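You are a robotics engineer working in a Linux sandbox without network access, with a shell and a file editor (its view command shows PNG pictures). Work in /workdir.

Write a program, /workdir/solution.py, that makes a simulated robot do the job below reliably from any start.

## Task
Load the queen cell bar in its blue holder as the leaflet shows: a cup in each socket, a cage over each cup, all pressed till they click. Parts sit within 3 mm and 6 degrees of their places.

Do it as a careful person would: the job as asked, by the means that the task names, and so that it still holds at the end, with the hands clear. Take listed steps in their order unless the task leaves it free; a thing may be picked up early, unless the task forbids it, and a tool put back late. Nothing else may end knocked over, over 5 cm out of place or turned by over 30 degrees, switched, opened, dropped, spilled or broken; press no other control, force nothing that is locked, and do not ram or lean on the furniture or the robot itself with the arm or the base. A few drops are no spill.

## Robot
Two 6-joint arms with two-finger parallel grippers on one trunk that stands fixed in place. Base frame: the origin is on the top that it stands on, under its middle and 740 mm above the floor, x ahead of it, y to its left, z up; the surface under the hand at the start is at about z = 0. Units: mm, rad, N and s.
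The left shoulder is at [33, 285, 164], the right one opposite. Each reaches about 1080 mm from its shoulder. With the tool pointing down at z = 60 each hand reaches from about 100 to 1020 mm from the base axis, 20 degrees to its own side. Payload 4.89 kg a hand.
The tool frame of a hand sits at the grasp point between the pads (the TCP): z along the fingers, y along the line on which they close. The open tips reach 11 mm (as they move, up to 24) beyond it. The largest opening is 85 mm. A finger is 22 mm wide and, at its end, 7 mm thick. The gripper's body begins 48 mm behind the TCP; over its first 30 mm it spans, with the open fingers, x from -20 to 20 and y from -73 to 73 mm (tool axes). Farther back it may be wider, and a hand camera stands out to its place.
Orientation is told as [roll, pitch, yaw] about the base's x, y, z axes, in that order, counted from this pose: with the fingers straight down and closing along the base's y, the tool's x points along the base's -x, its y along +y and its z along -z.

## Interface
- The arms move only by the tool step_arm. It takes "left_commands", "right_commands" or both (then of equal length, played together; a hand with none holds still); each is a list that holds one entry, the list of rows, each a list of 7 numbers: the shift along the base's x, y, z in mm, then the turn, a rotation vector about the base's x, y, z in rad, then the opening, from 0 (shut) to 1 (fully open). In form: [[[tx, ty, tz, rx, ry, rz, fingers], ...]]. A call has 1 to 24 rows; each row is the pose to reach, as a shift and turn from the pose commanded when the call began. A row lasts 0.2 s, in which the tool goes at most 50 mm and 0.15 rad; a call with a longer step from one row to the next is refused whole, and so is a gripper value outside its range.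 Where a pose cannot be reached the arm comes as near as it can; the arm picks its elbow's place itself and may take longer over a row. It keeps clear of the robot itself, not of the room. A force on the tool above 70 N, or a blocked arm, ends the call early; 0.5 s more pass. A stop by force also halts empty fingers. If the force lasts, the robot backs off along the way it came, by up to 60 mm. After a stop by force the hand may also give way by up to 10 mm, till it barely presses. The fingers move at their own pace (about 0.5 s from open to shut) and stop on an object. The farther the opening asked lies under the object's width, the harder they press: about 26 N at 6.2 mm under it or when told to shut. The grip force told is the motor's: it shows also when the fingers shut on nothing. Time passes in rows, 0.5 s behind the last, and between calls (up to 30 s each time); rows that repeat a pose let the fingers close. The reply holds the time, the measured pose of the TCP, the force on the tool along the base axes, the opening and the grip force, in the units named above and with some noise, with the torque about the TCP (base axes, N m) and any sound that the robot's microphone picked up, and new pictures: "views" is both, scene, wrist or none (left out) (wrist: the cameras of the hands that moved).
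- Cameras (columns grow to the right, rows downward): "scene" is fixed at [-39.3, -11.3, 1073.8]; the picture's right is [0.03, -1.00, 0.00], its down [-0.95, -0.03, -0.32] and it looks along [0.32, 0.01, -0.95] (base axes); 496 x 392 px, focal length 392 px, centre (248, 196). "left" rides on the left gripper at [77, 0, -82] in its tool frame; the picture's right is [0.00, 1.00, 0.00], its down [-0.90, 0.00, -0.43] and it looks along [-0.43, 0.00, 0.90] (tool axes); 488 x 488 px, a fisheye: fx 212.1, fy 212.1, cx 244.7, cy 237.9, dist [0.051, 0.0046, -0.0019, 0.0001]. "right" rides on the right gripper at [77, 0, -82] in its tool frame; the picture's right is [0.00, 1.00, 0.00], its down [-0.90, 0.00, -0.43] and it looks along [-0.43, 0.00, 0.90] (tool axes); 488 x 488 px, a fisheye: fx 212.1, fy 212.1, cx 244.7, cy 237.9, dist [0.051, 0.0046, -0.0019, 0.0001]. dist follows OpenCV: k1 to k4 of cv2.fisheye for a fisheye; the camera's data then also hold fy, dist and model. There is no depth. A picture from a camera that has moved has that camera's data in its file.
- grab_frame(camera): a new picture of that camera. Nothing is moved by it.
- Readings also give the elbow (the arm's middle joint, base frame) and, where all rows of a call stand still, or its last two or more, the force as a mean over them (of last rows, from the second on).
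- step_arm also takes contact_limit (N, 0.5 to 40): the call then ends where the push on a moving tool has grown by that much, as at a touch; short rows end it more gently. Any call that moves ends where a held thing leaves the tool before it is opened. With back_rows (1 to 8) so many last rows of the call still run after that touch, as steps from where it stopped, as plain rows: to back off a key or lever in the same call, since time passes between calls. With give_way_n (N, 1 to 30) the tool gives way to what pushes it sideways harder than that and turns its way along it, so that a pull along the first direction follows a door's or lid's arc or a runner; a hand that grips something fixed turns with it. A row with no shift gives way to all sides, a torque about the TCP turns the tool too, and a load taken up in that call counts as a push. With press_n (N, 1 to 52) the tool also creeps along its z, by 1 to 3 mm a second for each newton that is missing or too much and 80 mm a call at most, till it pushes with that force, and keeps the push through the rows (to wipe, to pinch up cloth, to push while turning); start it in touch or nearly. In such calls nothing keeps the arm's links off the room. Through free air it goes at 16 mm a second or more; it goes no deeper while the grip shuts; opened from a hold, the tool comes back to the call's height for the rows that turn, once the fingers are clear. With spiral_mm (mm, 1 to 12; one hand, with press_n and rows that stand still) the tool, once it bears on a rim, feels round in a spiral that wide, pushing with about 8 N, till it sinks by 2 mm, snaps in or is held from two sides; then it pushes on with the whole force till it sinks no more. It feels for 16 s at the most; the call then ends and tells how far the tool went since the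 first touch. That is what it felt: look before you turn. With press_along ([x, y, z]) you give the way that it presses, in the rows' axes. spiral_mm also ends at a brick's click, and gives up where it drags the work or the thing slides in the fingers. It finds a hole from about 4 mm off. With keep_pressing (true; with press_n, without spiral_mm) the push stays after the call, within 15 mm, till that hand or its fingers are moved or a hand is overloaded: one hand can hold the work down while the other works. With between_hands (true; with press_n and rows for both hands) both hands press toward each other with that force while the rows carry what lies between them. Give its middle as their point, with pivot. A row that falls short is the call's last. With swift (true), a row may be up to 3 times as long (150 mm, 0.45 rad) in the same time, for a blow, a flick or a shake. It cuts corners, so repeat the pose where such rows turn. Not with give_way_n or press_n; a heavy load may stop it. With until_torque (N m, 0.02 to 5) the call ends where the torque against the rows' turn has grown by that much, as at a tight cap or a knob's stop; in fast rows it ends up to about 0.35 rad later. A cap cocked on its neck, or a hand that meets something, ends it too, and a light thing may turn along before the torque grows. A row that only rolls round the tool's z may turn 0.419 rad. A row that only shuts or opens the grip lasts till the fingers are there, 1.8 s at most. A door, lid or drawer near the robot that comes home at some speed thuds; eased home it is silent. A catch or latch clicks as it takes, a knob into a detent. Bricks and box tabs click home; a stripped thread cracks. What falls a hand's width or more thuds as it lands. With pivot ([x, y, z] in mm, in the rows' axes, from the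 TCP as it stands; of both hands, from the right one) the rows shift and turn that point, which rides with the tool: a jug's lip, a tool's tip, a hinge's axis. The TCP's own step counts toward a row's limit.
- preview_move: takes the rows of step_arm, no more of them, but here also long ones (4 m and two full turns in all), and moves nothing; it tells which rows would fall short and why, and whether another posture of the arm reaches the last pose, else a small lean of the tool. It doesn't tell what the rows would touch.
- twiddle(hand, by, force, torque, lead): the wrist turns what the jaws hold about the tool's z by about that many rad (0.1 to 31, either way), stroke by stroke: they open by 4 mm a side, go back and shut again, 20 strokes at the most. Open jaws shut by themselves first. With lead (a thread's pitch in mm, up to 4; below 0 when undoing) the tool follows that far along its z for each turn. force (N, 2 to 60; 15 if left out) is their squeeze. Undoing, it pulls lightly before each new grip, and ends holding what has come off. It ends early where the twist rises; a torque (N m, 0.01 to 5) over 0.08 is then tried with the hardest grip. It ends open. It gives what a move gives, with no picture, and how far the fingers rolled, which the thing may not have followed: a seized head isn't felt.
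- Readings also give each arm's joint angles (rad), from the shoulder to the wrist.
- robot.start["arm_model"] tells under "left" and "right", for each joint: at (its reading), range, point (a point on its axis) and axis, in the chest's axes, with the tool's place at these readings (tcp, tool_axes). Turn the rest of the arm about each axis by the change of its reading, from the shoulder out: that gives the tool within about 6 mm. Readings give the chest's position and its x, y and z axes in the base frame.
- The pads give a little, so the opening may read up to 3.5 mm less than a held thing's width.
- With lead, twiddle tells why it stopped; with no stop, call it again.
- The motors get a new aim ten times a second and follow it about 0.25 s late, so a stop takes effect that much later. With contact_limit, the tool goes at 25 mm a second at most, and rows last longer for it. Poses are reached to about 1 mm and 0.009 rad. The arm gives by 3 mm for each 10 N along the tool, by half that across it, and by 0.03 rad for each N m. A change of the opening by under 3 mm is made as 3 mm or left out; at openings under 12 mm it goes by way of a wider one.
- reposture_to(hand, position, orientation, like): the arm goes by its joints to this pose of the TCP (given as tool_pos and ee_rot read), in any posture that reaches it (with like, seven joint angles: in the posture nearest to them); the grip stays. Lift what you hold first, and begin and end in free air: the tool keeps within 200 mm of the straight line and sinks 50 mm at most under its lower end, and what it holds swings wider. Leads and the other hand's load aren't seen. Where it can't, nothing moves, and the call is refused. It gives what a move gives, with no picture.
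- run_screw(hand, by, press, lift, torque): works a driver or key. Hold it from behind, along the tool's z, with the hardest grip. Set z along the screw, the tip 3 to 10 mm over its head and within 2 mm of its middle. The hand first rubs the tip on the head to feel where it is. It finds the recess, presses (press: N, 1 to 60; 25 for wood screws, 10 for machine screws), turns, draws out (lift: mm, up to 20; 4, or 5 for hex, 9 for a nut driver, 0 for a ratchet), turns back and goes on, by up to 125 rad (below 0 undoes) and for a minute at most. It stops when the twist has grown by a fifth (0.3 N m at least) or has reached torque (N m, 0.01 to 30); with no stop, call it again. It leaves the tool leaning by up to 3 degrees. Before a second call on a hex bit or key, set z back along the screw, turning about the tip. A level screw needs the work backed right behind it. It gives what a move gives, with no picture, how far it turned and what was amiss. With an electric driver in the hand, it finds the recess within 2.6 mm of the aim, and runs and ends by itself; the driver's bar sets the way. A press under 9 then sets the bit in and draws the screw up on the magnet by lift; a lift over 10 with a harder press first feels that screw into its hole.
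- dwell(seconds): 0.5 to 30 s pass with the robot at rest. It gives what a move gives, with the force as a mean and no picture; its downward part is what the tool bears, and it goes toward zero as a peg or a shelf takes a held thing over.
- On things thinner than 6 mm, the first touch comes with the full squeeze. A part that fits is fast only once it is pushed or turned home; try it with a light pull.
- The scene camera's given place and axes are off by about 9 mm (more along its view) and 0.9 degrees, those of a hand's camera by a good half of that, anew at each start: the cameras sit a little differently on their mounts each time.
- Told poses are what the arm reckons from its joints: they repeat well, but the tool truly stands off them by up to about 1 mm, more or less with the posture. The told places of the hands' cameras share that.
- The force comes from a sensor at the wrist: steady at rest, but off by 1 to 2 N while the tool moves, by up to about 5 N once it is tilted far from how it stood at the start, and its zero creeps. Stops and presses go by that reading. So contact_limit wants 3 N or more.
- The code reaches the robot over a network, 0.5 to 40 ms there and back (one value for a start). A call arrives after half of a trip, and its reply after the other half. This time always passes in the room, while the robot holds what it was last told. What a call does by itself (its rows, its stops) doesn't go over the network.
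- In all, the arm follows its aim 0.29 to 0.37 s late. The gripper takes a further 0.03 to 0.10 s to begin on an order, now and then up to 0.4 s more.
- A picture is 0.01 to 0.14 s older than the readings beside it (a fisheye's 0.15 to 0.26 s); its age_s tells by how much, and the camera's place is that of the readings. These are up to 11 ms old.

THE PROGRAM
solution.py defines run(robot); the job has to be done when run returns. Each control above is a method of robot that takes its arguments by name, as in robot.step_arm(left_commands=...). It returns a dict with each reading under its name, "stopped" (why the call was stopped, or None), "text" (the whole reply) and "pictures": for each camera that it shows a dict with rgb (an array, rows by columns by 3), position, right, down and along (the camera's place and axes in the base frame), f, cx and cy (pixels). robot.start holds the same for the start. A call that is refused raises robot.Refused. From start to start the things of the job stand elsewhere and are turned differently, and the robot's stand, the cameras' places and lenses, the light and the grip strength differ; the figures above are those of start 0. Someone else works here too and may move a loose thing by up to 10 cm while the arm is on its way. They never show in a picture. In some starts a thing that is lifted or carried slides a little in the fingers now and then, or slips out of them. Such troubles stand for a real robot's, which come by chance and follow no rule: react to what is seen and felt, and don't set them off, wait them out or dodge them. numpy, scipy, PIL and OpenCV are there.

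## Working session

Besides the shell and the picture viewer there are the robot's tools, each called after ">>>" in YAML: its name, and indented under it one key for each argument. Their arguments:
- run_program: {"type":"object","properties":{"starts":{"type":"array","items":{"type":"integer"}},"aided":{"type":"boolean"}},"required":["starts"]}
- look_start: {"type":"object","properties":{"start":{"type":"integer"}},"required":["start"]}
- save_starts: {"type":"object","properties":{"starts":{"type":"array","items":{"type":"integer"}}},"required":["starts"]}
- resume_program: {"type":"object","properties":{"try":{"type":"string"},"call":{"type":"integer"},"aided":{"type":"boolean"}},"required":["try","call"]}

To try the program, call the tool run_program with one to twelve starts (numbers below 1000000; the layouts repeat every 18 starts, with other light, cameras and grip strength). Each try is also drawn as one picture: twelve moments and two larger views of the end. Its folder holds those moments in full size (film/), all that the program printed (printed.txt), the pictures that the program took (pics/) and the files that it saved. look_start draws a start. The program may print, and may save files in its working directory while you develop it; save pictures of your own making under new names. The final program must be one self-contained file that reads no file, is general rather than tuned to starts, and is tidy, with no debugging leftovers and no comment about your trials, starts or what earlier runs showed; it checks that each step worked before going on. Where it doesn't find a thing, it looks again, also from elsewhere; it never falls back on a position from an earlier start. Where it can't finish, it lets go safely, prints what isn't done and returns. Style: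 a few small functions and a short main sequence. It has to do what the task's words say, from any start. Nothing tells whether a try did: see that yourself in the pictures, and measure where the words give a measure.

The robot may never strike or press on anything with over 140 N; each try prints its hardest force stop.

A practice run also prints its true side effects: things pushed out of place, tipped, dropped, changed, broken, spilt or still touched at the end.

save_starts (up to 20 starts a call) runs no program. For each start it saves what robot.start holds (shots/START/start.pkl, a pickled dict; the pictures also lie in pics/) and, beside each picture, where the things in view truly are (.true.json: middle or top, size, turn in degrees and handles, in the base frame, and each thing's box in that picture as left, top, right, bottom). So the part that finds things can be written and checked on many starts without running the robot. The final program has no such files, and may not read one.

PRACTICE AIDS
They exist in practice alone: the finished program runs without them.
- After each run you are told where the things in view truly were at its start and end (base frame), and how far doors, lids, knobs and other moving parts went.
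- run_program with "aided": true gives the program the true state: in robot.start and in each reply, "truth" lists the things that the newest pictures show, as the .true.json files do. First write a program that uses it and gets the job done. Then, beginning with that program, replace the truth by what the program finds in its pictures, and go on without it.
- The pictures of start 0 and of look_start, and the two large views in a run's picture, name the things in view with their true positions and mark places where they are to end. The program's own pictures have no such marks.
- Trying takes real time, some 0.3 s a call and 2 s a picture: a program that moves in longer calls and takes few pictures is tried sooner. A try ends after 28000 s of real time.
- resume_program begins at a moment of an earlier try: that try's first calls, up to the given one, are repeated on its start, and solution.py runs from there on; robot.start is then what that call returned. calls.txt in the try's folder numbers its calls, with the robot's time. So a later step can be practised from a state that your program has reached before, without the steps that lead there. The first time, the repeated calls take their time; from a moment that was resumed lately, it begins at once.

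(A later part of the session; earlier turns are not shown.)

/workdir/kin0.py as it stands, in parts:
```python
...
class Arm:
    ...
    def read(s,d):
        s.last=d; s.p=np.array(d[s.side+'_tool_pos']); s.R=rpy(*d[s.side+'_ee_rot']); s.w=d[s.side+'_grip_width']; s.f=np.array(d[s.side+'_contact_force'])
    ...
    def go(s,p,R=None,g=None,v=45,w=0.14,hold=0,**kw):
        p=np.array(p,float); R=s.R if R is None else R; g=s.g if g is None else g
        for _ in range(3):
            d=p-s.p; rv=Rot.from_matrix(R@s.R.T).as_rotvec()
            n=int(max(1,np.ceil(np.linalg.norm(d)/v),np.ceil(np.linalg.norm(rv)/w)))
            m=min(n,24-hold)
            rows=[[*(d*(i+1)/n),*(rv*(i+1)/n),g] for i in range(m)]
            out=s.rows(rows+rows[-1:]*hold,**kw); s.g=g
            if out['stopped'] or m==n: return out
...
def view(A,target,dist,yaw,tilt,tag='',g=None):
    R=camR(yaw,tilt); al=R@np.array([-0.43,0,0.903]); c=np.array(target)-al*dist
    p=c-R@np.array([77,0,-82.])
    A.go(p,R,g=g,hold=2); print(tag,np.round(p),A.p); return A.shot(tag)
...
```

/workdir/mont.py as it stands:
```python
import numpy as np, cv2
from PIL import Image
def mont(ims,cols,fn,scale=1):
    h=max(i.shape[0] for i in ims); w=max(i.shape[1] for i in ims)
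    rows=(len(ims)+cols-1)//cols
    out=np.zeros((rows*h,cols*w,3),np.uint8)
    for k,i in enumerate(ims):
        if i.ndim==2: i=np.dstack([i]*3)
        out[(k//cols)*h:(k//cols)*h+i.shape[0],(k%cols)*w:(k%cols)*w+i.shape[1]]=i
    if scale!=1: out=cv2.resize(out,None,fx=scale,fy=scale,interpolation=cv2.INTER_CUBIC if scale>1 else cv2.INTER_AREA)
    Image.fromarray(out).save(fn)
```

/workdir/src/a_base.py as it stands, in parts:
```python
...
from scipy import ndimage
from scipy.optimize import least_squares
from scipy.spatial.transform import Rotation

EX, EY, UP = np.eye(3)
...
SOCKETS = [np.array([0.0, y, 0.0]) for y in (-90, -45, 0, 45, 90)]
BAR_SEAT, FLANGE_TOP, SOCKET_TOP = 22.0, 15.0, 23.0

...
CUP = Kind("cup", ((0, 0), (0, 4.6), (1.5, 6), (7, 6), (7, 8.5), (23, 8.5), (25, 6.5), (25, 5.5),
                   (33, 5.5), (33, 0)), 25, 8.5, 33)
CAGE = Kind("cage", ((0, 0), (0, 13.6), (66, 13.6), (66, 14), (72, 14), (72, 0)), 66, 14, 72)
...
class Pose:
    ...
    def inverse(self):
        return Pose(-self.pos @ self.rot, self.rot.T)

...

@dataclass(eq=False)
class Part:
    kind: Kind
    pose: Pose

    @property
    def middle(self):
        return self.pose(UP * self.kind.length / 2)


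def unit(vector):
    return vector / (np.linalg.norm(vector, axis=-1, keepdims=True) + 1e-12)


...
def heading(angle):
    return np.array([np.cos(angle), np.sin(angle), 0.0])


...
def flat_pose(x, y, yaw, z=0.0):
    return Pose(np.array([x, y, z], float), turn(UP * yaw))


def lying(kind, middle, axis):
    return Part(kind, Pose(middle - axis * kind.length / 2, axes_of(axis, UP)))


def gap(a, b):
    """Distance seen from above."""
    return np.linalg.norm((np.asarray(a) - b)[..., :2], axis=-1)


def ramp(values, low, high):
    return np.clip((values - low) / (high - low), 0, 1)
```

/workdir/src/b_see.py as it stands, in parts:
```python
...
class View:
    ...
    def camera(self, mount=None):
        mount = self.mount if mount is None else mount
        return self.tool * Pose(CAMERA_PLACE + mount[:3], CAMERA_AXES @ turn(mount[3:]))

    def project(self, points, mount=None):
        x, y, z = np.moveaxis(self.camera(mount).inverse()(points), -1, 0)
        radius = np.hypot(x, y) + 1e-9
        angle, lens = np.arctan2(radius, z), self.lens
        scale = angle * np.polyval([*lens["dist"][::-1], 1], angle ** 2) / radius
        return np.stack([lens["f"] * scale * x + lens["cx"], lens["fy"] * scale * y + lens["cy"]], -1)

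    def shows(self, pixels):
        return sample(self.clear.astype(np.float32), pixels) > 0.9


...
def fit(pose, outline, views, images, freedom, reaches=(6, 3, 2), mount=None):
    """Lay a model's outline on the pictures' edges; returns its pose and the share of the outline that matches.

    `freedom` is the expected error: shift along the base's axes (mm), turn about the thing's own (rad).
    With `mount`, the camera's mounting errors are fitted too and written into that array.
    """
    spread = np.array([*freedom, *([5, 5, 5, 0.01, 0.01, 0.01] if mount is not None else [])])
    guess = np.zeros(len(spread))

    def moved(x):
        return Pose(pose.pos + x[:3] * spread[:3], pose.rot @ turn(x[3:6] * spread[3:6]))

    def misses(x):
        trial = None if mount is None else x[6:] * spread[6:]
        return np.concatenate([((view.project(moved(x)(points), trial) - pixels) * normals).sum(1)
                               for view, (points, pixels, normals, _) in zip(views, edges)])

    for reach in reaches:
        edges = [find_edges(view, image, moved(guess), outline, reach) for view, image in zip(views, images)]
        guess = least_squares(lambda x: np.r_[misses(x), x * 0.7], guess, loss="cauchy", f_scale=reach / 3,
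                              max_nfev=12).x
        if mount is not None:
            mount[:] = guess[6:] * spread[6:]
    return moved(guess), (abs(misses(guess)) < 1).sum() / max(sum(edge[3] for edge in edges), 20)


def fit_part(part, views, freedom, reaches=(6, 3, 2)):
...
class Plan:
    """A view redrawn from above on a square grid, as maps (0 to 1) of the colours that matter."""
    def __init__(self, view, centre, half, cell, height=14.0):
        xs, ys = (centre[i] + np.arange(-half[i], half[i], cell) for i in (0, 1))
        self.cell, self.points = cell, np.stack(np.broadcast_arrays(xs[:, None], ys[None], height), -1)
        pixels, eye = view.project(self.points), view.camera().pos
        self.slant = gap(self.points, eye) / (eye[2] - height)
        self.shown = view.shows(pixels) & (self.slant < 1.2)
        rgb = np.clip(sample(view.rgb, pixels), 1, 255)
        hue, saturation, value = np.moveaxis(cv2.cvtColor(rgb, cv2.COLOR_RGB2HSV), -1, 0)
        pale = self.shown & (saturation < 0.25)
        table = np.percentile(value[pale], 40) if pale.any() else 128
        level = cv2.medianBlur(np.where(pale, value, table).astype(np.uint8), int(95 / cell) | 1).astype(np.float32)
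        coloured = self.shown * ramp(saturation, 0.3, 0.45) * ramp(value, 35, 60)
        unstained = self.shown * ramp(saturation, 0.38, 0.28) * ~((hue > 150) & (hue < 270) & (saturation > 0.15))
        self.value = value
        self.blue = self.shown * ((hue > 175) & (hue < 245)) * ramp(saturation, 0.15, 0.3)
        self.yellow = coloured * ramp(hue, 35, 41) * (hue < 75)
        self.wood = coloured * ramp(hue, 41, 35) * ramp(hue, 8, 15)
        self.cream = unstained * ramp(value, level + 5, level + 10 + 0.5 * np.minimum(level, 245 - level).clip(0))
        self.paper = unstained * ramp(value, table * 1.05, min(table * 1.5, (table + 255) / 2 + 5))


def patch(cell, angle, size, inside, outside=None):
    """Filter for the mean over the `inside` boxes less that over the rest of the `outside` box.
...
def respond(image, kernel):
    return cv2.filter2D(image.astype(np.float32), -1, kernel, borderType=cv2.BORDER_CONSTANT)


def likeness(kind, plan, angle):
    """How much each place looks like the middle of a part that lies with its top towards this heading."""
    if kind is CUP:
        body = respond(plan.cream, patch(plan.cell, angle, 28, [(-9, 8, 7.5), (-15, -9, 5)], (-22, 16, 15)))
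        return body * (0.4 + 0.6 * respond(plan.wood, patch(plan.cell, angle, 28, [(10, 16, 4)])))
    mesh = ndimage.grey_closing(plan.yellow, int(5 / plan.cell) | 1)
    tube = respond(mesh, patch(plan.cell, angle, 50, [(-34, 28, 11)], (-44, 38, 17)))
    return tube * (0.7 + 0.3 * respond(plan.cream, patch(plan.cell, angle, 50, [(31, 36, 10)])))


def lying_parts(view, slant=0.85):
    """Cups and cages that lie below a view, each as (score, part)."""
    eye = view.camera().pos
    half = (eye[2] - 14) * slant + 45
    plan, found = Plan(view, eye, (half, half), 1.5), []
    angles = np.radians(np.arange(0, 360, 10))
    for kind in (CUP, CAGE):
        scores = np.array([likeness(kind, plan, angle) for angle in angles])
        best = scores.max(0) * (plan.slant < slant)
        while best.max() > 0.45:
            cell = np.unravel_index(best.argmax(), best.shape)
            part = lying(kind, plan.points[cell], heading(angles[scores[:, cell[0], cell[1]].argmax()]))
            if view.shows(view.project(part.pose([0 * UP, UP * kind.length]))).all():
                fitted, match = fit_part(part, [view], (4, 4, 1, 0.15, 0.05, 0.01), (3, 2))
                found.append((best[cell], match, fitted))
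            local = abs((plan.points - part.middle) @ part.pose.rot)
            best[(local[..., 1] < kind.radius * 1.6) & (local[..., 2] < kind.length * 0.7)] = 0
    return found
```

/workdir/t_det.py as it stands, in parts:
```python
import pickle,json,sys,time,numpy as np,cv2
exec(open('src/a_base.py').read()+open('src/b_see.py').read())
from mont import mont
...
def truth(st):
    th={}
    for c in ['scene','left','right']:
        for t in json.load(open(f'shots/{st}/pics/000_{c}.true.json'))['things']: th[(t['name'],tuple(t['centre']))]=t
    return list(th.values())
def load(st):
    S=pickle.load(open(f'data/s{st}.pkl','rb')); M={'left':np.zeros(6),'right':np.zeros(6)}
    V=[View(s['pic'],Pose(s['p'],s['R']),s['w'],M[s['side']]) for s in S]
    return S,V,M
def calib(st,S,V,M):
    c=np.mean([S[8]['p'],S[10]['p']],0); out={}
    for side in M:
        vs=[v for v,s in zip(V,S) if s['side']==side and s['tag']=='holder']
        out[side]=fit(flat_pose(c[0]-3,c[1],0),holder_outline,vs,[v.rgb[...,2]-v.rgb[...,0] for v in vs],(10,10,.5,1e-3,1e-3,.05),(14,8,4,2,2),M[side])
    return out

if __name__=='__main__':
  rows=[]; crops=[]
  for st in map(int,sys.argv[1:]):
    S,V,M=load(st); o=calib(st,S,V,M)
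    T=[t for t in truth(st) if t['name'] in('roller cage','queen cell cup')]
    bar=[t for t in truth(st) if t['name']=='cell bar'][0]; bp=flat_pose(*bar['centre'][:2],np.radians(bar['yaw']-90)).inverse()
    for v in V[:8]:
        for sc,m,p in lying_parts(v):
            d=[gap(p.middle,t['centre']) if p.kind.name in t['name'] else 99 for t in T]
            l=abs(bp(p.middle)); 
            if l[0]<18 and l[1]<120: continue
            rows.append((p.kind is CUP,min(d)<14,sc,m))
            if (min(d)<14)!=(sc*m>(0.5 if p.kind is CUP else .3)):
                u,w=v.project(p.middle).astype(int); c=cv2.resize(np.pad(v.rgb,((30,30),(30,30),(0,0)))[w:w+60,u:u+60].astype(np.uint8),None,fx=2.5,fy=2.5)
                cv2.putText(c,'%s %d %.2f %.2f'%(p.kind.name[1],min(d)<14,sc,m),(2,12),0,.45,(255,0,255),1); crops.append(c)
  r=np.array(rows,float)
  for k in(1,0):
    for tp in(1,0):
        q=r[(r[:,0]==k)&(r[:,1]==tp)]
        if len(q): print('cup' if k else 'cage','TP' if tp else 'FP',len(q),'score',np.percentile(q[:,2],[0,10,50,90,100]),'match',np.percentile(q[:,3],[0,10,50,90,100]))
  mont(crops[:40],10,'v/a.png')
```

View /workdir/v/a.png

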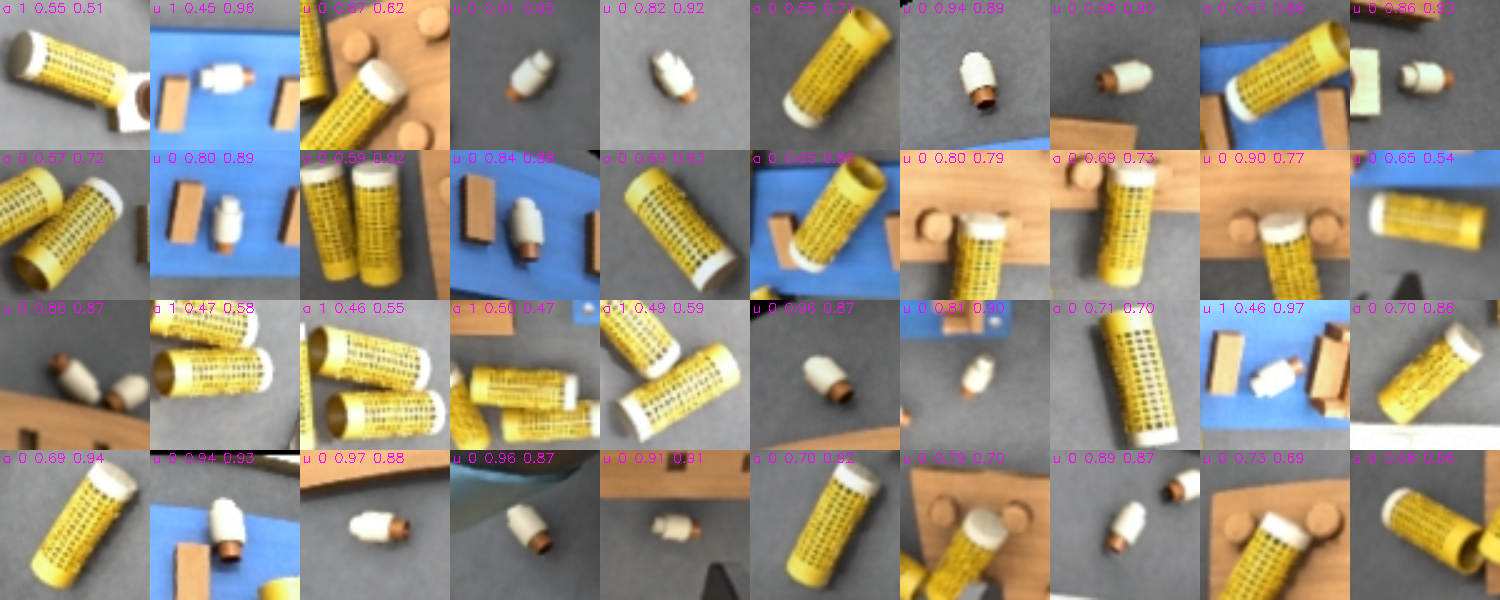

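```bash
cd /workdir; python3 - <<'E'
s=open('src/b_see.py').read()
a=s.index("        guess = least_squares("); b=s.index("        if mount is not None:\n            mount[:]")
s=s[:a]+'''        for _ in range(3):
            miss = misses(guess)
            slopes = np.column_stack([(misses(guess + step) - miss) * 100 for step in np.eye(len(guess)) / 100])
            weighted = slopes.T / (1 + (miss * 3 / reach) ** 2) / 2
            guess = guess - np.linalg.solve(weighted @ slopes + np.eye(len(guess)), weighted @ miss + guess)
'''+s[b:]
s=s.replace("""        self.wood = coloured""","""        self.brown = self.shown * ramp(saturation, 0.2, 0.4) * ((hue < 36) | (hue > 340)) * ramp(value, 25, 45)
        self.wood = coloured""")
s=s.replace("respond(plan.wood, patch(plan.cell, angle, 28","respond(plan.brown, patch(plan.cell, angle, 28")
a=s.index("def lying_parts")
s=s[:a]+'''def overlaps(part, other):
    """Whether the middle of a part lies where another part is, as seen from above."""
    local = abs((part.middle - other.middle) * [1, 1, 0] @ other.pose.rot)
    return local[1] < other.kind.radius + 3 and local[2] < other.kind.length / 2 + 5


def lying_parts(view, slant=0.85):
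    """The cups and cages that lie below a view."""
    eye = view.camera().pos
    half = (eye[2] - 14) * slant + 45
    plan, parts = Plan(view, eye, (half, half), 1.5), []
    angles = np.radians(np.arange(0, 360, 10))
    for kind in (CAGE, CUP):
        scores = np.array([likeness(kind, plan, angle) for angle in angles])
        best = scores.max(0) * (plan.slant < slant)
        while best.max() > 0.4:
            cell = np.unravel_index(best.argmax(), best.shape)
            rough = lying(kind, plan.points[cell], heading(angles[scores[:, cell[0], cell[1]].argmax()]))
            part, match = fit_part(rough, [view], (3, 3, 3, 0.1, 0.05, 0.01), (4, 2))
            whole = view.shows(view.project(part.pose([0 * UP, UP * kind.length]))).all()
            sure = match > 0.4 if kind is CAGE else match > 0.7 and match * best[cell] > 0.48
            if whole and sure and not any(overlaps(part, other) for other in parts):
                parts.append(part); part.q=(best[cell],match)
            local = abs((plan.points - rough.middle) @ rough.pose.rot)
            best[(local[..., 1] < kind.radius * 1.6) & (local[..., 2] < kind.length * 0.7)] = 0
    return parts


class Mosaic:
    """The colour maps of several views, each place taken from the view that looks most steeply down on it."""

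    def __init__(self, views, height=12.0):
        plans = [Plan(view, (330, 50), (330, 650), 2.0, height) for view in views]
        slants = np.array([np.where(plan.shown, plan.slant, 9) for plan in plans])
        self.cell, self.points, choice = 2.0, plans[0].points, slants.argmin(0)[None]
        for name in ("blue", "wood", "cream", "paper", "value", "shown"):
            setattr(self, name, np.take_along_axis(np.array([getattr(plan, name) for plan in plans]), choice, 0)[0])

    def rectangles(self, mask, closing, opening):
        """The connected patches of a mask as (pose, width, length), largest first."""
        mask = mask.astype(np.uint8)
        for operation, size in ((cv2.MORPH_CLOSE, closing), (cv2.MORPH_OPEN, opening)):
            disc = cv2.getStructuringElement(cv2.MORPH_ELLIPSE, (int(size / self.cell) | 1,) * 2)
            mask = cv2.morphologyEx(mask, operation, disc)
        labels, count = ndimage.label(mask)
        found = []
        for label in range(1, count + 1):
            (x, y), (a, b), angle = cv2.minAreaRect(self.points[labels == label][:, :2].astype(np.float32))
            yaw = (angle + (90 if a > b else 0) + 90) % 180 - 90
            found.append((flat_pose(x, y, np.radians(yaw)), min(a, b) + self.cell, max(a, b) + self.cell))
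        return sorted(found, key=lambda item: -item[1] * item[2])

    def best_match(self, score, angles):
        scores = np.array([score(angle) for angle in angles])
        index, row, column = np.unravel_index(scores.argmax(), scores.shape)
        return flat_pose(*self.points[row, column, :2], angles[index]), scores.max()


def find_holder(mosaic):
    for pose, width, length in mosaic.rectangles(mosaic.blue > 0.5, 40, 30):
        if abs(width - 90) < 25 and abs(length - 300) < 35:
            return pose
    return None


def find_bar(mosaic):
    """The bar is a cream strip with five dark sockets in a row."""
    def score(angle):
        along = angle + np.pi / 2
        wood = [(y - 7, y + 7, 15) for y in (-112, -67.5, -22.5, 22.5, 67.5, 112)]
        dark = [(socket[1] - 9, socket[1] + 9, 9) for socket in SOCKETS]
        return respond(mosaic.cream, patch(mosaic.cell, along, 124, wood) - patch(mosaic.cell, along, 124, dark))

    pose, match = mosaic.best_match(score, np.radians(np.arange(-90, 90, 3)))
    return pose if match > 0.45 else None


def find_leaflet(mosaic):
    """The middle of the leaflet's lower edge; its x points to the side on which the sheet rises."""
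    def score(angle):
        sheet = patch(mosaic.cell, angle, 216, [(0, 12, 210)], (-14, 12, 214))
        return respond(mosaic.paper, sheet)

    pose, match = mosaic.best_match(score, np.radians(np.arange(-45, 46, 1.5)))
    return pose, match
'''
open('src/b_see.py','w').write(s)
s=open('src/a_base.py').read().replace("from scipy.optimize import least_squares\n","");open('src/a_base.py','w').write(s)
s=open('t_det.py').read()
s=s[:s.index("if __name__")]+'''
if __name__=='__main__':
  rows=[]; crops=[]; maps=[]
  for st in map(int,sys.argv[1:]):
    S,V,M=load(st); h0=find_holder(Mosaic(V[:8])); o=calib(st,S,V,M)
    TT=truth(st); T=[t for t in TT if t['name'] in('roller cage','queen cell cup')]
    bar=[t for t in TT if t['name']=='cell bar'][0]; bp=flat_pose(*bar['centre'][:2],np.radians(bar['yaw']-90)).inverse()
    lf=[t for t in TT if 'leaflet' in t['name']][0]; lp=flat_pose(*lf['centre'][:2],np.radians(lf['yaw']+90)).inverse()
    mo=Mosaic(V[:8]); b=find_bar(mo); l,lm=find_leaflet(mo); yaw=lambda p:round(np.degrees(np.arctan2(p.rot[1,0],p.rot[0,0])),1)
    print(st,'h',(h0.pos-o['left'][0].pos)[:2],'bar',(bp*b).pos[:2],yaw(bp*b),'leaf',(lp*l).pos[:2],yaw(lp*l),round(lm,2),'wood',[(*p.pos[:2].astype(int).tolist(),int(yaw(p)),int(w),int(L)) for p,w,L in mo.rectangles(mo.wood>.5,8,16) if w*L>2500])
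    maps.append((np.dstack([mo.wood,mo.paper,mo.blue])*255).astype(np.uint8)[::-1,::-1])
    for v in V[:8]:
        for p in lying_parts(v):
            sc,m=p.q
            d=[gap(p.middle,t['centre']) if p.kind.name in t['name'] else 99 for t in T]
            l=abs(bp(p.middle)); 
            if l[0]<18 and l[1]<120: continue
            rows.append((p.kind is CUP,min(d)<14,sc,m,min(d)))
            if min(d)>=14:
                u,w=v.project(p.middle).astype(int); c=cv2.resize(np.pad(v.rgb,((30,30),(30,30),(0,0)))[w:w+60,u:u+60].astype(np.uint8),None,fx=2.5,fy=2.5)
                cv2.putText(c,'%s %d %.2f %.2f'%(p.kind.name[1],min(d),sc,m),(2,12),0,.45,(255,0,255),1); crops.append(c)
  r=np.array(rows,float)
  for k in(1,0):
    for tp in(1,0):
        q=r[(r[:,0]==k)&(r[:,1]==tp)]
        if len(q): print('cup' if k else 'cage','TP' if tp else 'FP',len(q),'score',np.percentile(q[:,2],[0,10,50,100]),'match',np.percentile(q[:,3],[0,10,50,100]),'d',np.percentile(q[:,4],[50,90,100]))
  if crops: mont(crops[:40],10,'v/a.png')
  mont(maps,3,'v/b.png',0.7)
'''
open('t_det.py','w').write(s)
E
time python3 t_det.py 1 3 9 10 12 13 14 15 16 17
```

```text
1 h [-4.93  1.04] bar [0.29 0.96] 1.0 leaf [-97.04   4.88] 0.0 0.91 wood [(370, -228, 7, 116, 156), (341, 304, 0, 116, 154), (558, -575, -90, 49, 111), (341, 614, 0, 28, 170)]
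3 h [-2.28 -0.68] bar [-0.14  2.  ] 1.0 leaf [-98.02   0.29] -0.5 0.98 wood [(338, -224, 0, 118, 154), (339, 302, 0, 116, 154), (335, 614, 2, 37, 171), (556, -575, -90, 52, 106)]
9 h [-1.27  0.08] bar [2.11 0.75] -1.0 leaf [-96.   1.] 0.0 0.95 wood [(278, -287, 4, 116, 161), (291, 254, 0, 116, 154), (292, 572, 0, 35, 181), (338, 575, 0, 22, 176)]
10 h [3.98 4.25] bar [ -0.04 -43.42] -179.0 leaf [-96.62  -0.91] -0.0 0.93 wood [(303, -169, -2, 116, 154), (292, 355, 0, 114, 156), (545, -551, -90, 100, 120), (293, 639, 0, 40, 120)]
12 h [-3.15  3.81] bar [-2.  0.] 180.0 leaf [-98.04  -0.42] 0.5 0.92 wood [(339, 254, 0, 116, 154), (340, -274, 0, 114, 154), (339, 572, 0, 28, 182)]
13 h [-0.86  0.86] bar [-0.91 -0.41] 180.0 leaf [-96.18   0.97] -0.0 0.98 wood [(381, 356, 2, 123, 156), (291, -176, 0, 115, 153), (550, -551, -90, 100, 118), (293, 639, 0, 40, 120), (338, 641, 0, 22, 116)]
14 h [-0.93 -2.34] bar [-2.47  1.37] -179.0 leaf [-97.41  -1.19] 0.0 0.97 wood [(340, 304, 0, 114, 154), (338, -182, 88, 68, 117), (335, 614, 1, 39, 170), (554, -576, -90, 50, 102), (377, -269, 0, 40, 64)]
15 h [0.94 3.65] bar [-1.94 -1.1 ] 180.0 leaf [-97.18   0.92] -0.0 0.99 wood [(290, 255, 0, 114, 156), (355, -313, 18, 115, 151), (293, 573, 0, 36, 180), (336, 571, 0, 19, 179)]
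16 h [-0.76 -1.96] bar [-0.93  2.03] -179.0 leaf [-97.08   0.61] 0.5 0.92 wood [(290, 354, 0, 114, 154), (551, -552, -90, 98, 120), (374, -176, 85, 100, 111), (292, 639, 0, 42, 120), (342, -250, 84, 55, 71), (336, 641, 0, 22, 116)]
17 h [ 1.72 -3.29] bar [-0.91 -1.08] -1.0 leaf [-99.18  -0.81] 0.0 0.96 wood [(253, -247, -17, 115, 155), (339, 304, 0, 116, 154), (555, -575, -90, 52, 108), (340, 614, 0, 30, 170)]
cup TP 131 score [0.55 0.82 0.94 0.99] match [0.72 0.78 0.88 1.  ] d [1.72 5.7  9.98]
cup FP 1 score [0.8 0.8 0.8 0.8] match [0.99 0.99 0.99 0.99] d [99. 99. 99.]
cage TP 125 score [0.44 0.56 0.65 0.82] match [0.48 0.57 0.8  1.  ] d [ 4.38 10.12 13.67]
cage FP 4 score [0.61 0.62 0.66 0.71] match [0.76 0.76 0.8  0.85] d [15.61 19.32 20.56]
real	2m2.148s
user	2m1.327s
sys	0m0.971s
```

View /workdir/v/a.png

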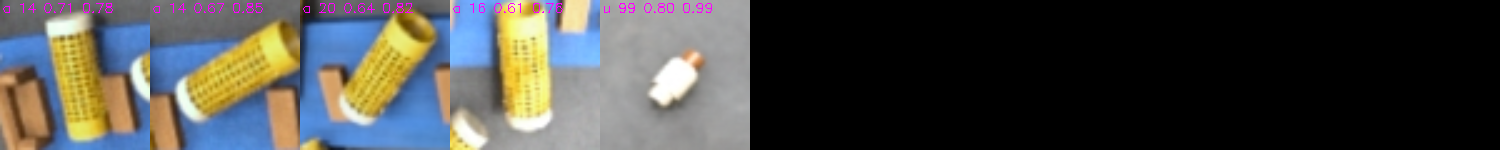

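View /workdir/v/b.png

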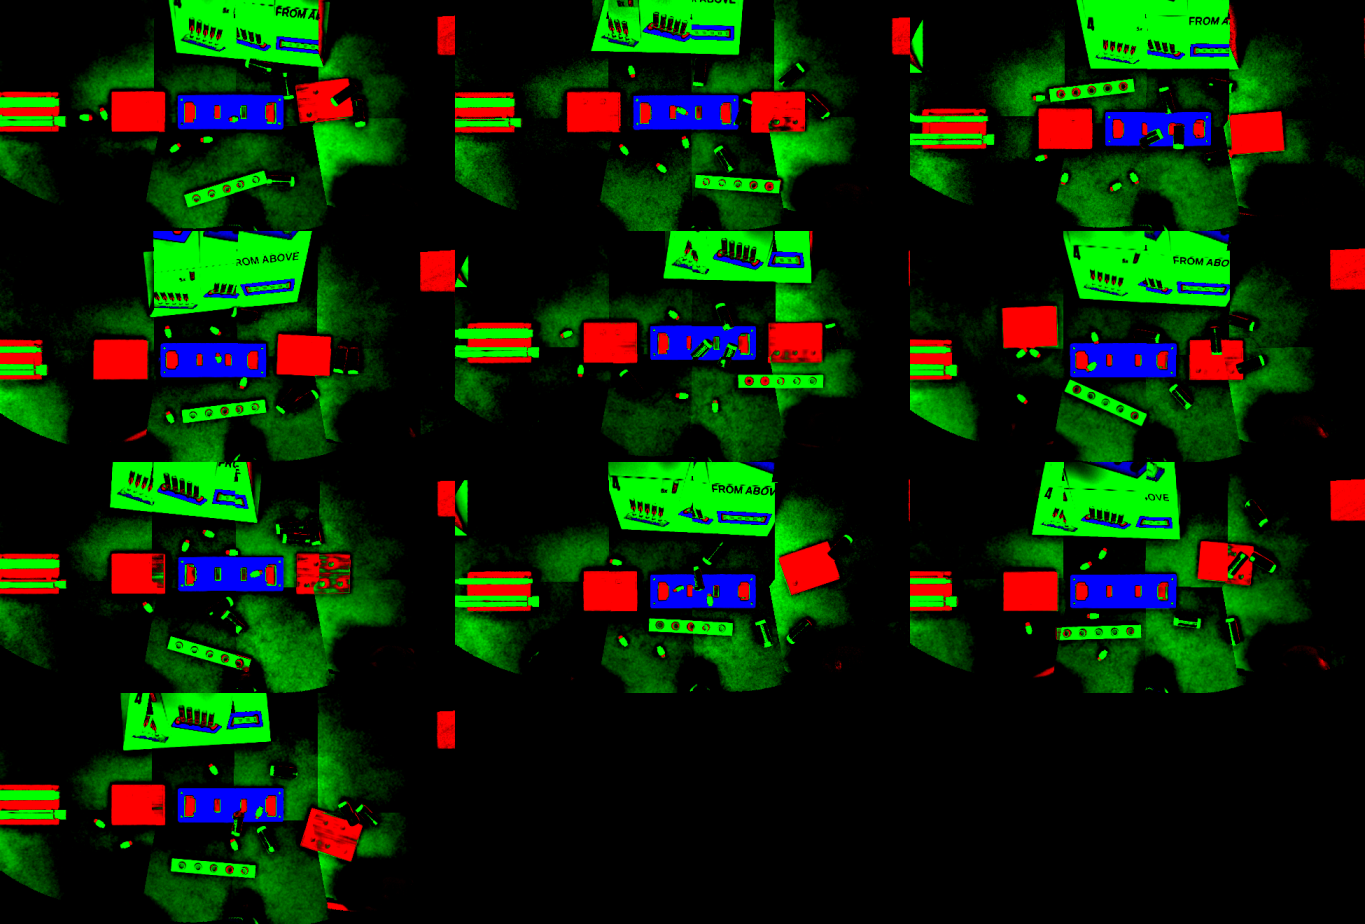

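```bash
cd /workdir; python3 - <<'E'
s=open('src/b_see.py').read()
s=s.replace("""        self.wood = coloured * ramp(hue, 41, 35) * ramp(hue, 8, 15)
""","""        self.wood = self.shown * ramp(saturation, 0.22, 0.34) * (hue > 10) * (hue < np.where(value > 235, 60, 38))
""")
s=s.replace("; part.q=(best[cell],match)","")
a=s.index("def find_bar")
s=s[:a]+'''def find_bar(mosaic):
    """The bar is a cream strip with five dark sockets in a row."""
    def score(angle):
        wood = [(y - 7, y + 7, 15) for y in (-112, -67.5, -22.5, 22.5, 67.5, 112)]
        sockets = patch(mosaic.cell, angle + np.pi / 2, 136, [(s[1] - 10, s[1] + 10, 10) for s in SOCKETS])
        around = patch(mosaic.cell, angle + np.pi / 2, 136, [(-120, 120, 18)], (-134, 134, 28))
        return respond(mosaic.cream, patch(mosaic.cell, angle + np.pi / 2, 136, wood) - sockets + around) / 1.6

    pose, match = mosaic.best_match(score, np.radians(np.arange(-90, 90, 3)))
    return pose if match > 0.5 else None


def find_leaflet(mosaic):
    """The middle of the leaflet's lower edge; the sheet rises along this pose's x."""
    def score(angle):
        return respond(mosaic.paper, patch(mosaic.cell, angle, 216, [(0, 12, 210)], (-14, 12, 214)))

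    pose, match = mosaic.best_match(score, np.radians(np.arange(-45, 46, 1.5)))
    return pose if match > 0.5 else None


def find_woodwork(mosaic, holder):
    """The racks and other wooden things that stand about, as blocks."""
    blocks, wood = [], mosaic.wood * (abs(holder.inverse()(mosaic.points))[..., :2] > [45, 150]).any(-1)
    while True:
        pose, match = mosaic.best_match(
            lambda angle: respond(wood, patch(mosaic.cell, angle, 104, [(-55, 55, 75)], (-65, 65, 85))),
            np.radians(np.arange(-90, 90, 2)))
        if match < 0.6:
            break
        blocks += rack_blocks(mosaic, pose)
        wood = wood * (abs(pose.inverse()(mosaic.points))[..., :2] > [65, 85]).any(-1)
    others = [found for found in mosaic.rectangles(wood > 0.5, 30, 36) if found[2] > 90]
    return blocks + [Block(pose, width / 2 + 5, length / 2 + 25, 45) for pose, width, length in others]


def rack_blocks(mosaic, pose):
    """A rack is a thick board with five dark holes, or a thin one with five pegs, in rows of three and two."""
    def around(spots, radius):
        return [mosaic.value[gap(mosaic.points, spot) < radius] for spot in spots]

    layouts = [pose(np.array(RACK_SPOTS) * [flip, 1, 1]) for flip in (1, -1)]
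    spots = max(layouts, key=lambda spots: np.median([np.std(values) for values in around(spots, 15)]))
    darkness = np.median([near.min() / np.median(far) for near, far in zip(around(spots, 5), around(spots, 15))])
    if darkness < 0.7:
        return [Block(pose, 55, 75, 20)]
    return [Block(pose, 55, 75, 10)] + [Block(flat_pose(*spot[:2], 0), 11, 11, 22, 11) for spot in spots]
'''
open('src/b_see.py','w').write(s)
s=open('src/a_base.py').read()
s=s.replace("BAR_SEAT,","RACK_SPOTS = [(-28, -50, 0), (-28, 0, 0), (-28, 50, 0), (28, -25, 0), (28, 25, 0)]\nBAR_SEAT,")
s=s.replace('''def unit(vector)''','''@dataclass(eq=False)
class Block:
    """An obstacle: a rectangle with rounded corners, solid up to the height `top`."""
    pose: Pose
    half_x: float
    half_y: float
    top: float
    corner: float = 0.0


def unit(vector)''')
open('src/a_base.py','w').write(s)
E
cat > t_big.py <<'E'
exec(open('t_det.py').read().split("if __name__")[0])
ims=[]
for st in map(int,sys.argv[1:]):
    S,V,M=load(st); o=calib(st,S,V,M); TT=truth(st)
    bar=[t for t in TT if t['name']=='cell bar'][0]; bp=flat_pose(*bar['centre'][:2],np.radians(bar['yaw']-90)).inverse()
    mo=Mosaic(V[:8]); b=find_bar(mo); yaw=lambda p:round(np.degrees(np.arctan2(p.rot[1,0],p.rot[0,0])),1)
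    B=find_woodwork(mo,o['left'][0])
    print(st,'bar',(bp*b).pos[:2],yaw(bp*b),[(*k.pose.pos[:2].astype(int).tolist(),int(yaw(k.pose)),k.top) for k in B if not k.corner])
    im=np.dstack([mo.value]*3).astype(np.uint8).copy()
    for k in B:
        P=k.pose(np.array([[1,1,0],[1,-1,0],[-1,-1,0],[-1,1,0]])*[k.half_x,k.half_y,0]); cv2.polylines(im,[np.round((P[:,1::-1]-mo.points[0,0,1::-1])/2*16).astype(np.int32)],True,(255,0,0),1,cv2.LINE_AA,4)
    ims.append(im[::-1,::-1][90:250])
mont(ims,2,'v/a.png',1.15)
E
time python3 t_big.py 1 3 9 10 12 13 14 15 16 17
```

```text
1 bar [-0.29 -0.96] 1.0 [(340, 304, 0, 20), (370, -226, 6, 10), (339, 602, 0, 45), (556, -574, -90, 45)]
3 bar [-0.14  2.  ] 1.0 [(340, 302, 0, 20), (340, -224, 0, 10), (337, 605, 0, 45), (95, -418, 4, 45), (79, 406, 14, 45), (551, -575, -90, 45)]
9 bar [0.12 0.99] -1.0 [(280, -292, 4, 10), (292, 256, 0, 20), (291, 572, 0, 45), (98, -419, 10, 45), (96, 414, 0, 45)]
10 bar [0.14 0.99] 178.0 [(304, -170, -2, 10), (292, 354, 0, 20), (526, -552, -86, 10), (292, 632, 0, 45), (92, -421, -4, 45), (83, 396, -12, 45)]
12 bar [0. 0.] 180.0 [(340, -274, 0, 10), (340, 256, 0, 20), (339, 563, 0, 45), (95, -366, -39, 45), (103, 367, 2, 45)]
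13 bar [0.91 0.41] 180.0 [(290, -176, 0, 10), (386, 356, 2, 20), (532, -550, -88, 10), (291, 633, 0, 45), (93, -424, 0, 45), (87, 391, 83, 45)]
14 bar [-0.55  1.92] -179.0 [(340, -224, 0, 10), (340, 304, 0, 20), (339, 608, 0, 45), (456, -163, 8, 45), (553, -575, -90, 45)]
15 bar [ 0.05 -1.  ] 180.0 [(290, 256, 0, 20), (356, -314, 18, 10), (289, 569, 0, 45), (96, -417, 0, 45), (81, 383, 76, 45)]
16 bar [ 1.   -0.03] -179.0 [(290, 354, 0, 20), (370, -202, -6, 10), (534, -554, -90, 10), (290, 631, 0, 45)]
17 bar [-0.91 -1.08] -1.0 [(252, -248, -18, 10), (338, 304, 0, 20), (339, 606, 0, 45), (91, -420, 8, 45), (89, 390, -11, 45), (552, -574, -90, 45)]
real	0m48.883s
user	0m47.512s
sys	0m1.201s
```

View /workdir/v/a.png

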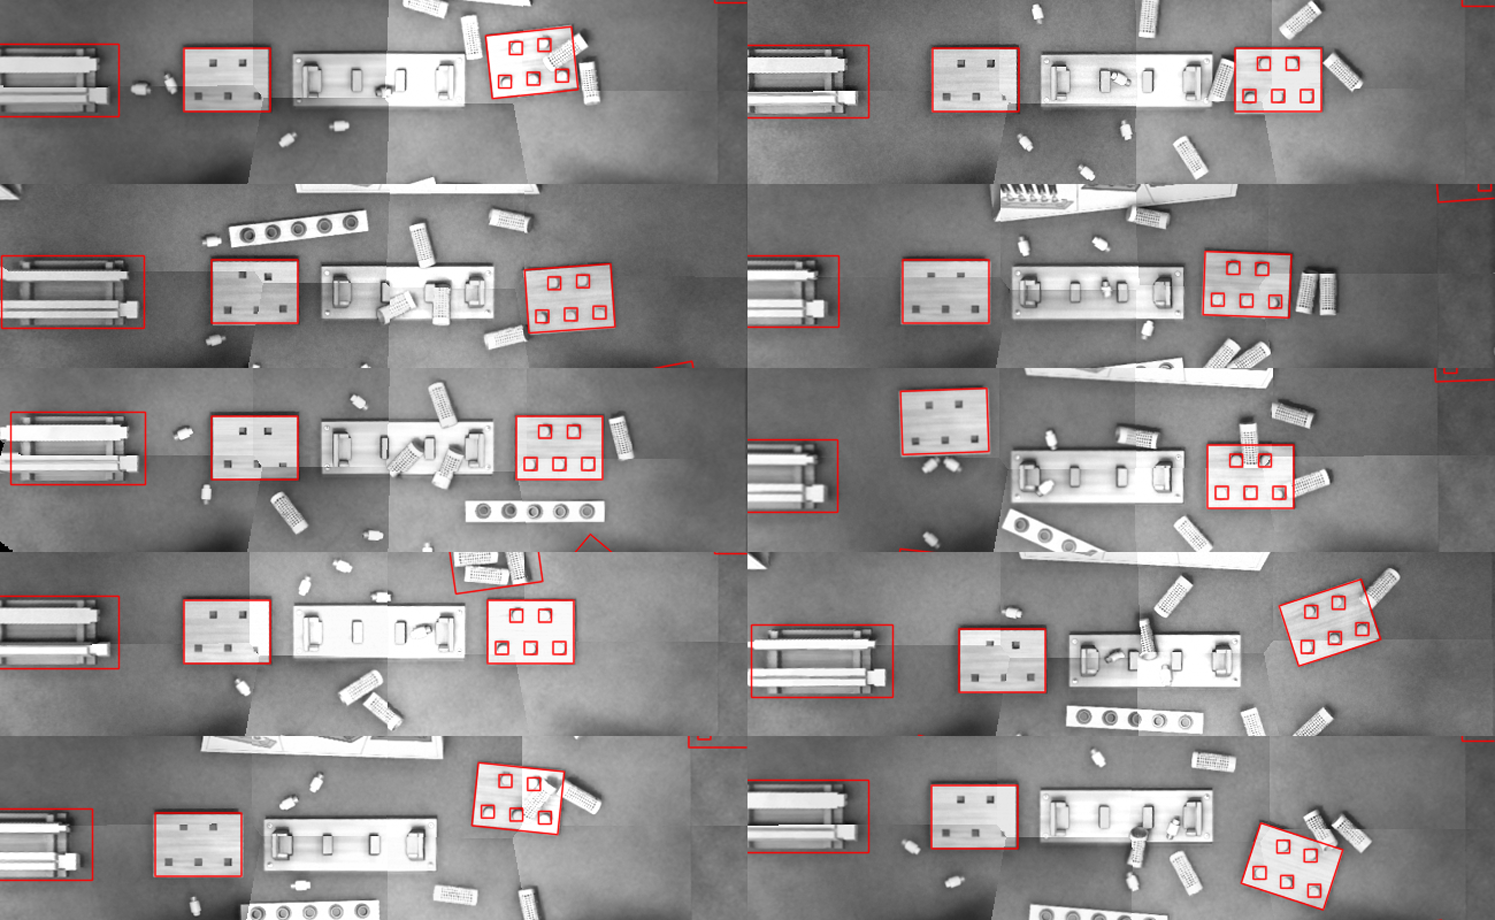

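```bash
cd /workdir && ls && cat src/a_base.py
```

```text
ba0.py
cal0_told_left.pkl
cal0_told_right.pkl
cal0_tool_left.pkl
cal0_tool_right.pkl
cal_left.pkl
cal_right.pkl
data
fit_holder.py
geo.py
geo0.pkl
kin0.py
lib0.py
m1.py
m2.py
m3.py
m4.py
mont.py
pics
prev.pkl
runs
shots
solution.py
src
start0
summ.py
t_big.py
t_det.py
v
"""Load the queen cell bar: bar into its holder, a cup into each socket, a cage over each cup."""
import itertools
from dataclasses import dataclass

import cv2
import numpy as np
from scipy import ndimage
from scipy.spatial.transform import Rotation

EX, EY, UP = np.eye(3)
TOOL_DOWN = np.diag([-1.0, 1.0, -1.0])
CAMERA_PLACE = np.array([77.0, 0.0, -82.0])
CAMERA_AXES = np.array([[0, 1, 0], [-0.9023, 0, -0.4311], [-0.4311, 0, 0.9023]]).T

# Shapes in mm. Boxes are (low corner, high corner) in their thing's frame, long side along y.
PLATE = ((-45, -150, 0), (45, 150, 12))
SUPPORTS = [((-18, y - 7.6, 12), (18, y + 7.6, 22)) for y in (-40.3, 40.3)]
POCKETS = [((-28, y - 15, 12), (28, y + 15, 35)) for y in (-115, 115)]
BAR = ((-18, -120, 0), (18, 120, 12))
SOCKETS = [np.array([0.0, y, 0.0]) for y in (-90, -45, 0, 45, 90)]
RACK_SPOTS = [(-28, -50, 0), (-28, 0, 0), (-28, 50, 0), (28, -25, 0), (28, 25, 0)]
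BAR_SEAT, FLANGE_TOP, SOCKET_TOP = 22.0, 15.0, 23.0


@dataclass(frozen=True)
class Kind:
    """A turned part. Its profile is (height, radius), from the end that goes down."""
    name: str
    profile: tuple
    colour_change: float
    radius: float
    length: float


CUP = Kind("cup", ((0, 0), (0, 4.6), (1.5, 6), (7, 6), (7, 8.5), (23, 8.5), (25, 6.5), (25, 5.5),
                   (33, 5.5), (33, 0)), 25, 8.5, 33)
CAGE = Kind("cage", ((0, 0), (0, 13.6), (66, 13.6), (66, 14), (72, 14), (72, 0)), 66, 14, 72)


@dataclass(frozen=True, eq=False)
class Pose:
    pos: np.ndarray
    rot: np.ndarray

    def __call__(self, points):
        return np.asarray(points, float) @ self.rot.T + self.pos

    def __mul__(self, other):
        return Pose(self(other.pos), self.rot @ other.rot)

    def inverse(self):
        return Pose(-self.pos @ self.rot, self.rot.T)

    def shifted(self, shift):
        return Pose(self.pos + shift, self.rot)

    @property
    def axis(self):
        return self.rot[:, 2]


@dataclass(eq=False)
class Part:
    kind: Kind
    pose: Pose

    @property
    def middle(self):
        return self.pose(UP * self.kind.length / 2)


@dataclass(eq=False)
class Block:
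    """An obstacle: a rectangle with rounded corners, solid up to the height `top`."""
    pose: Pose
    half_x: float
    half_y: float
    top: float
    corner: float = 0.0


def unit(vector):
    return vector / (np.linalg.norm(vector, axis=-1, keepdims=True) + 1e-12)


def turn(vector):
    return Rotation.from_rotvec(vector).as_matrix()


def heading(angle):
    return np.array([np.cos(angle), np.sin(angle), 0.0])


def axes_of(z, x):
    """Right-handed axes with this z, and x as near to the given one as it can be."""
    x = unit(x - z * (x @ z))
    return np.column_stack([x, np.cross(z, x), z])


def flat_pose(x, y, yaw, z=0.0):
    return Pose(np.array([x, y, z], float), turn(UP * yaw))


def lying(kind, middle, axis):
    return Part(kind, Pose(middle - axis * kind.length / 2, axes_of(axis, UP)))


def gap(a, b):
    """Distance seen from above."""
    return np.linalg.norm((np.asarray(a) - b)[..., :2], axis=-1)


def ramp(values, low, high):
    return np.clip((values - low) / (high - low), 0, 1)
```

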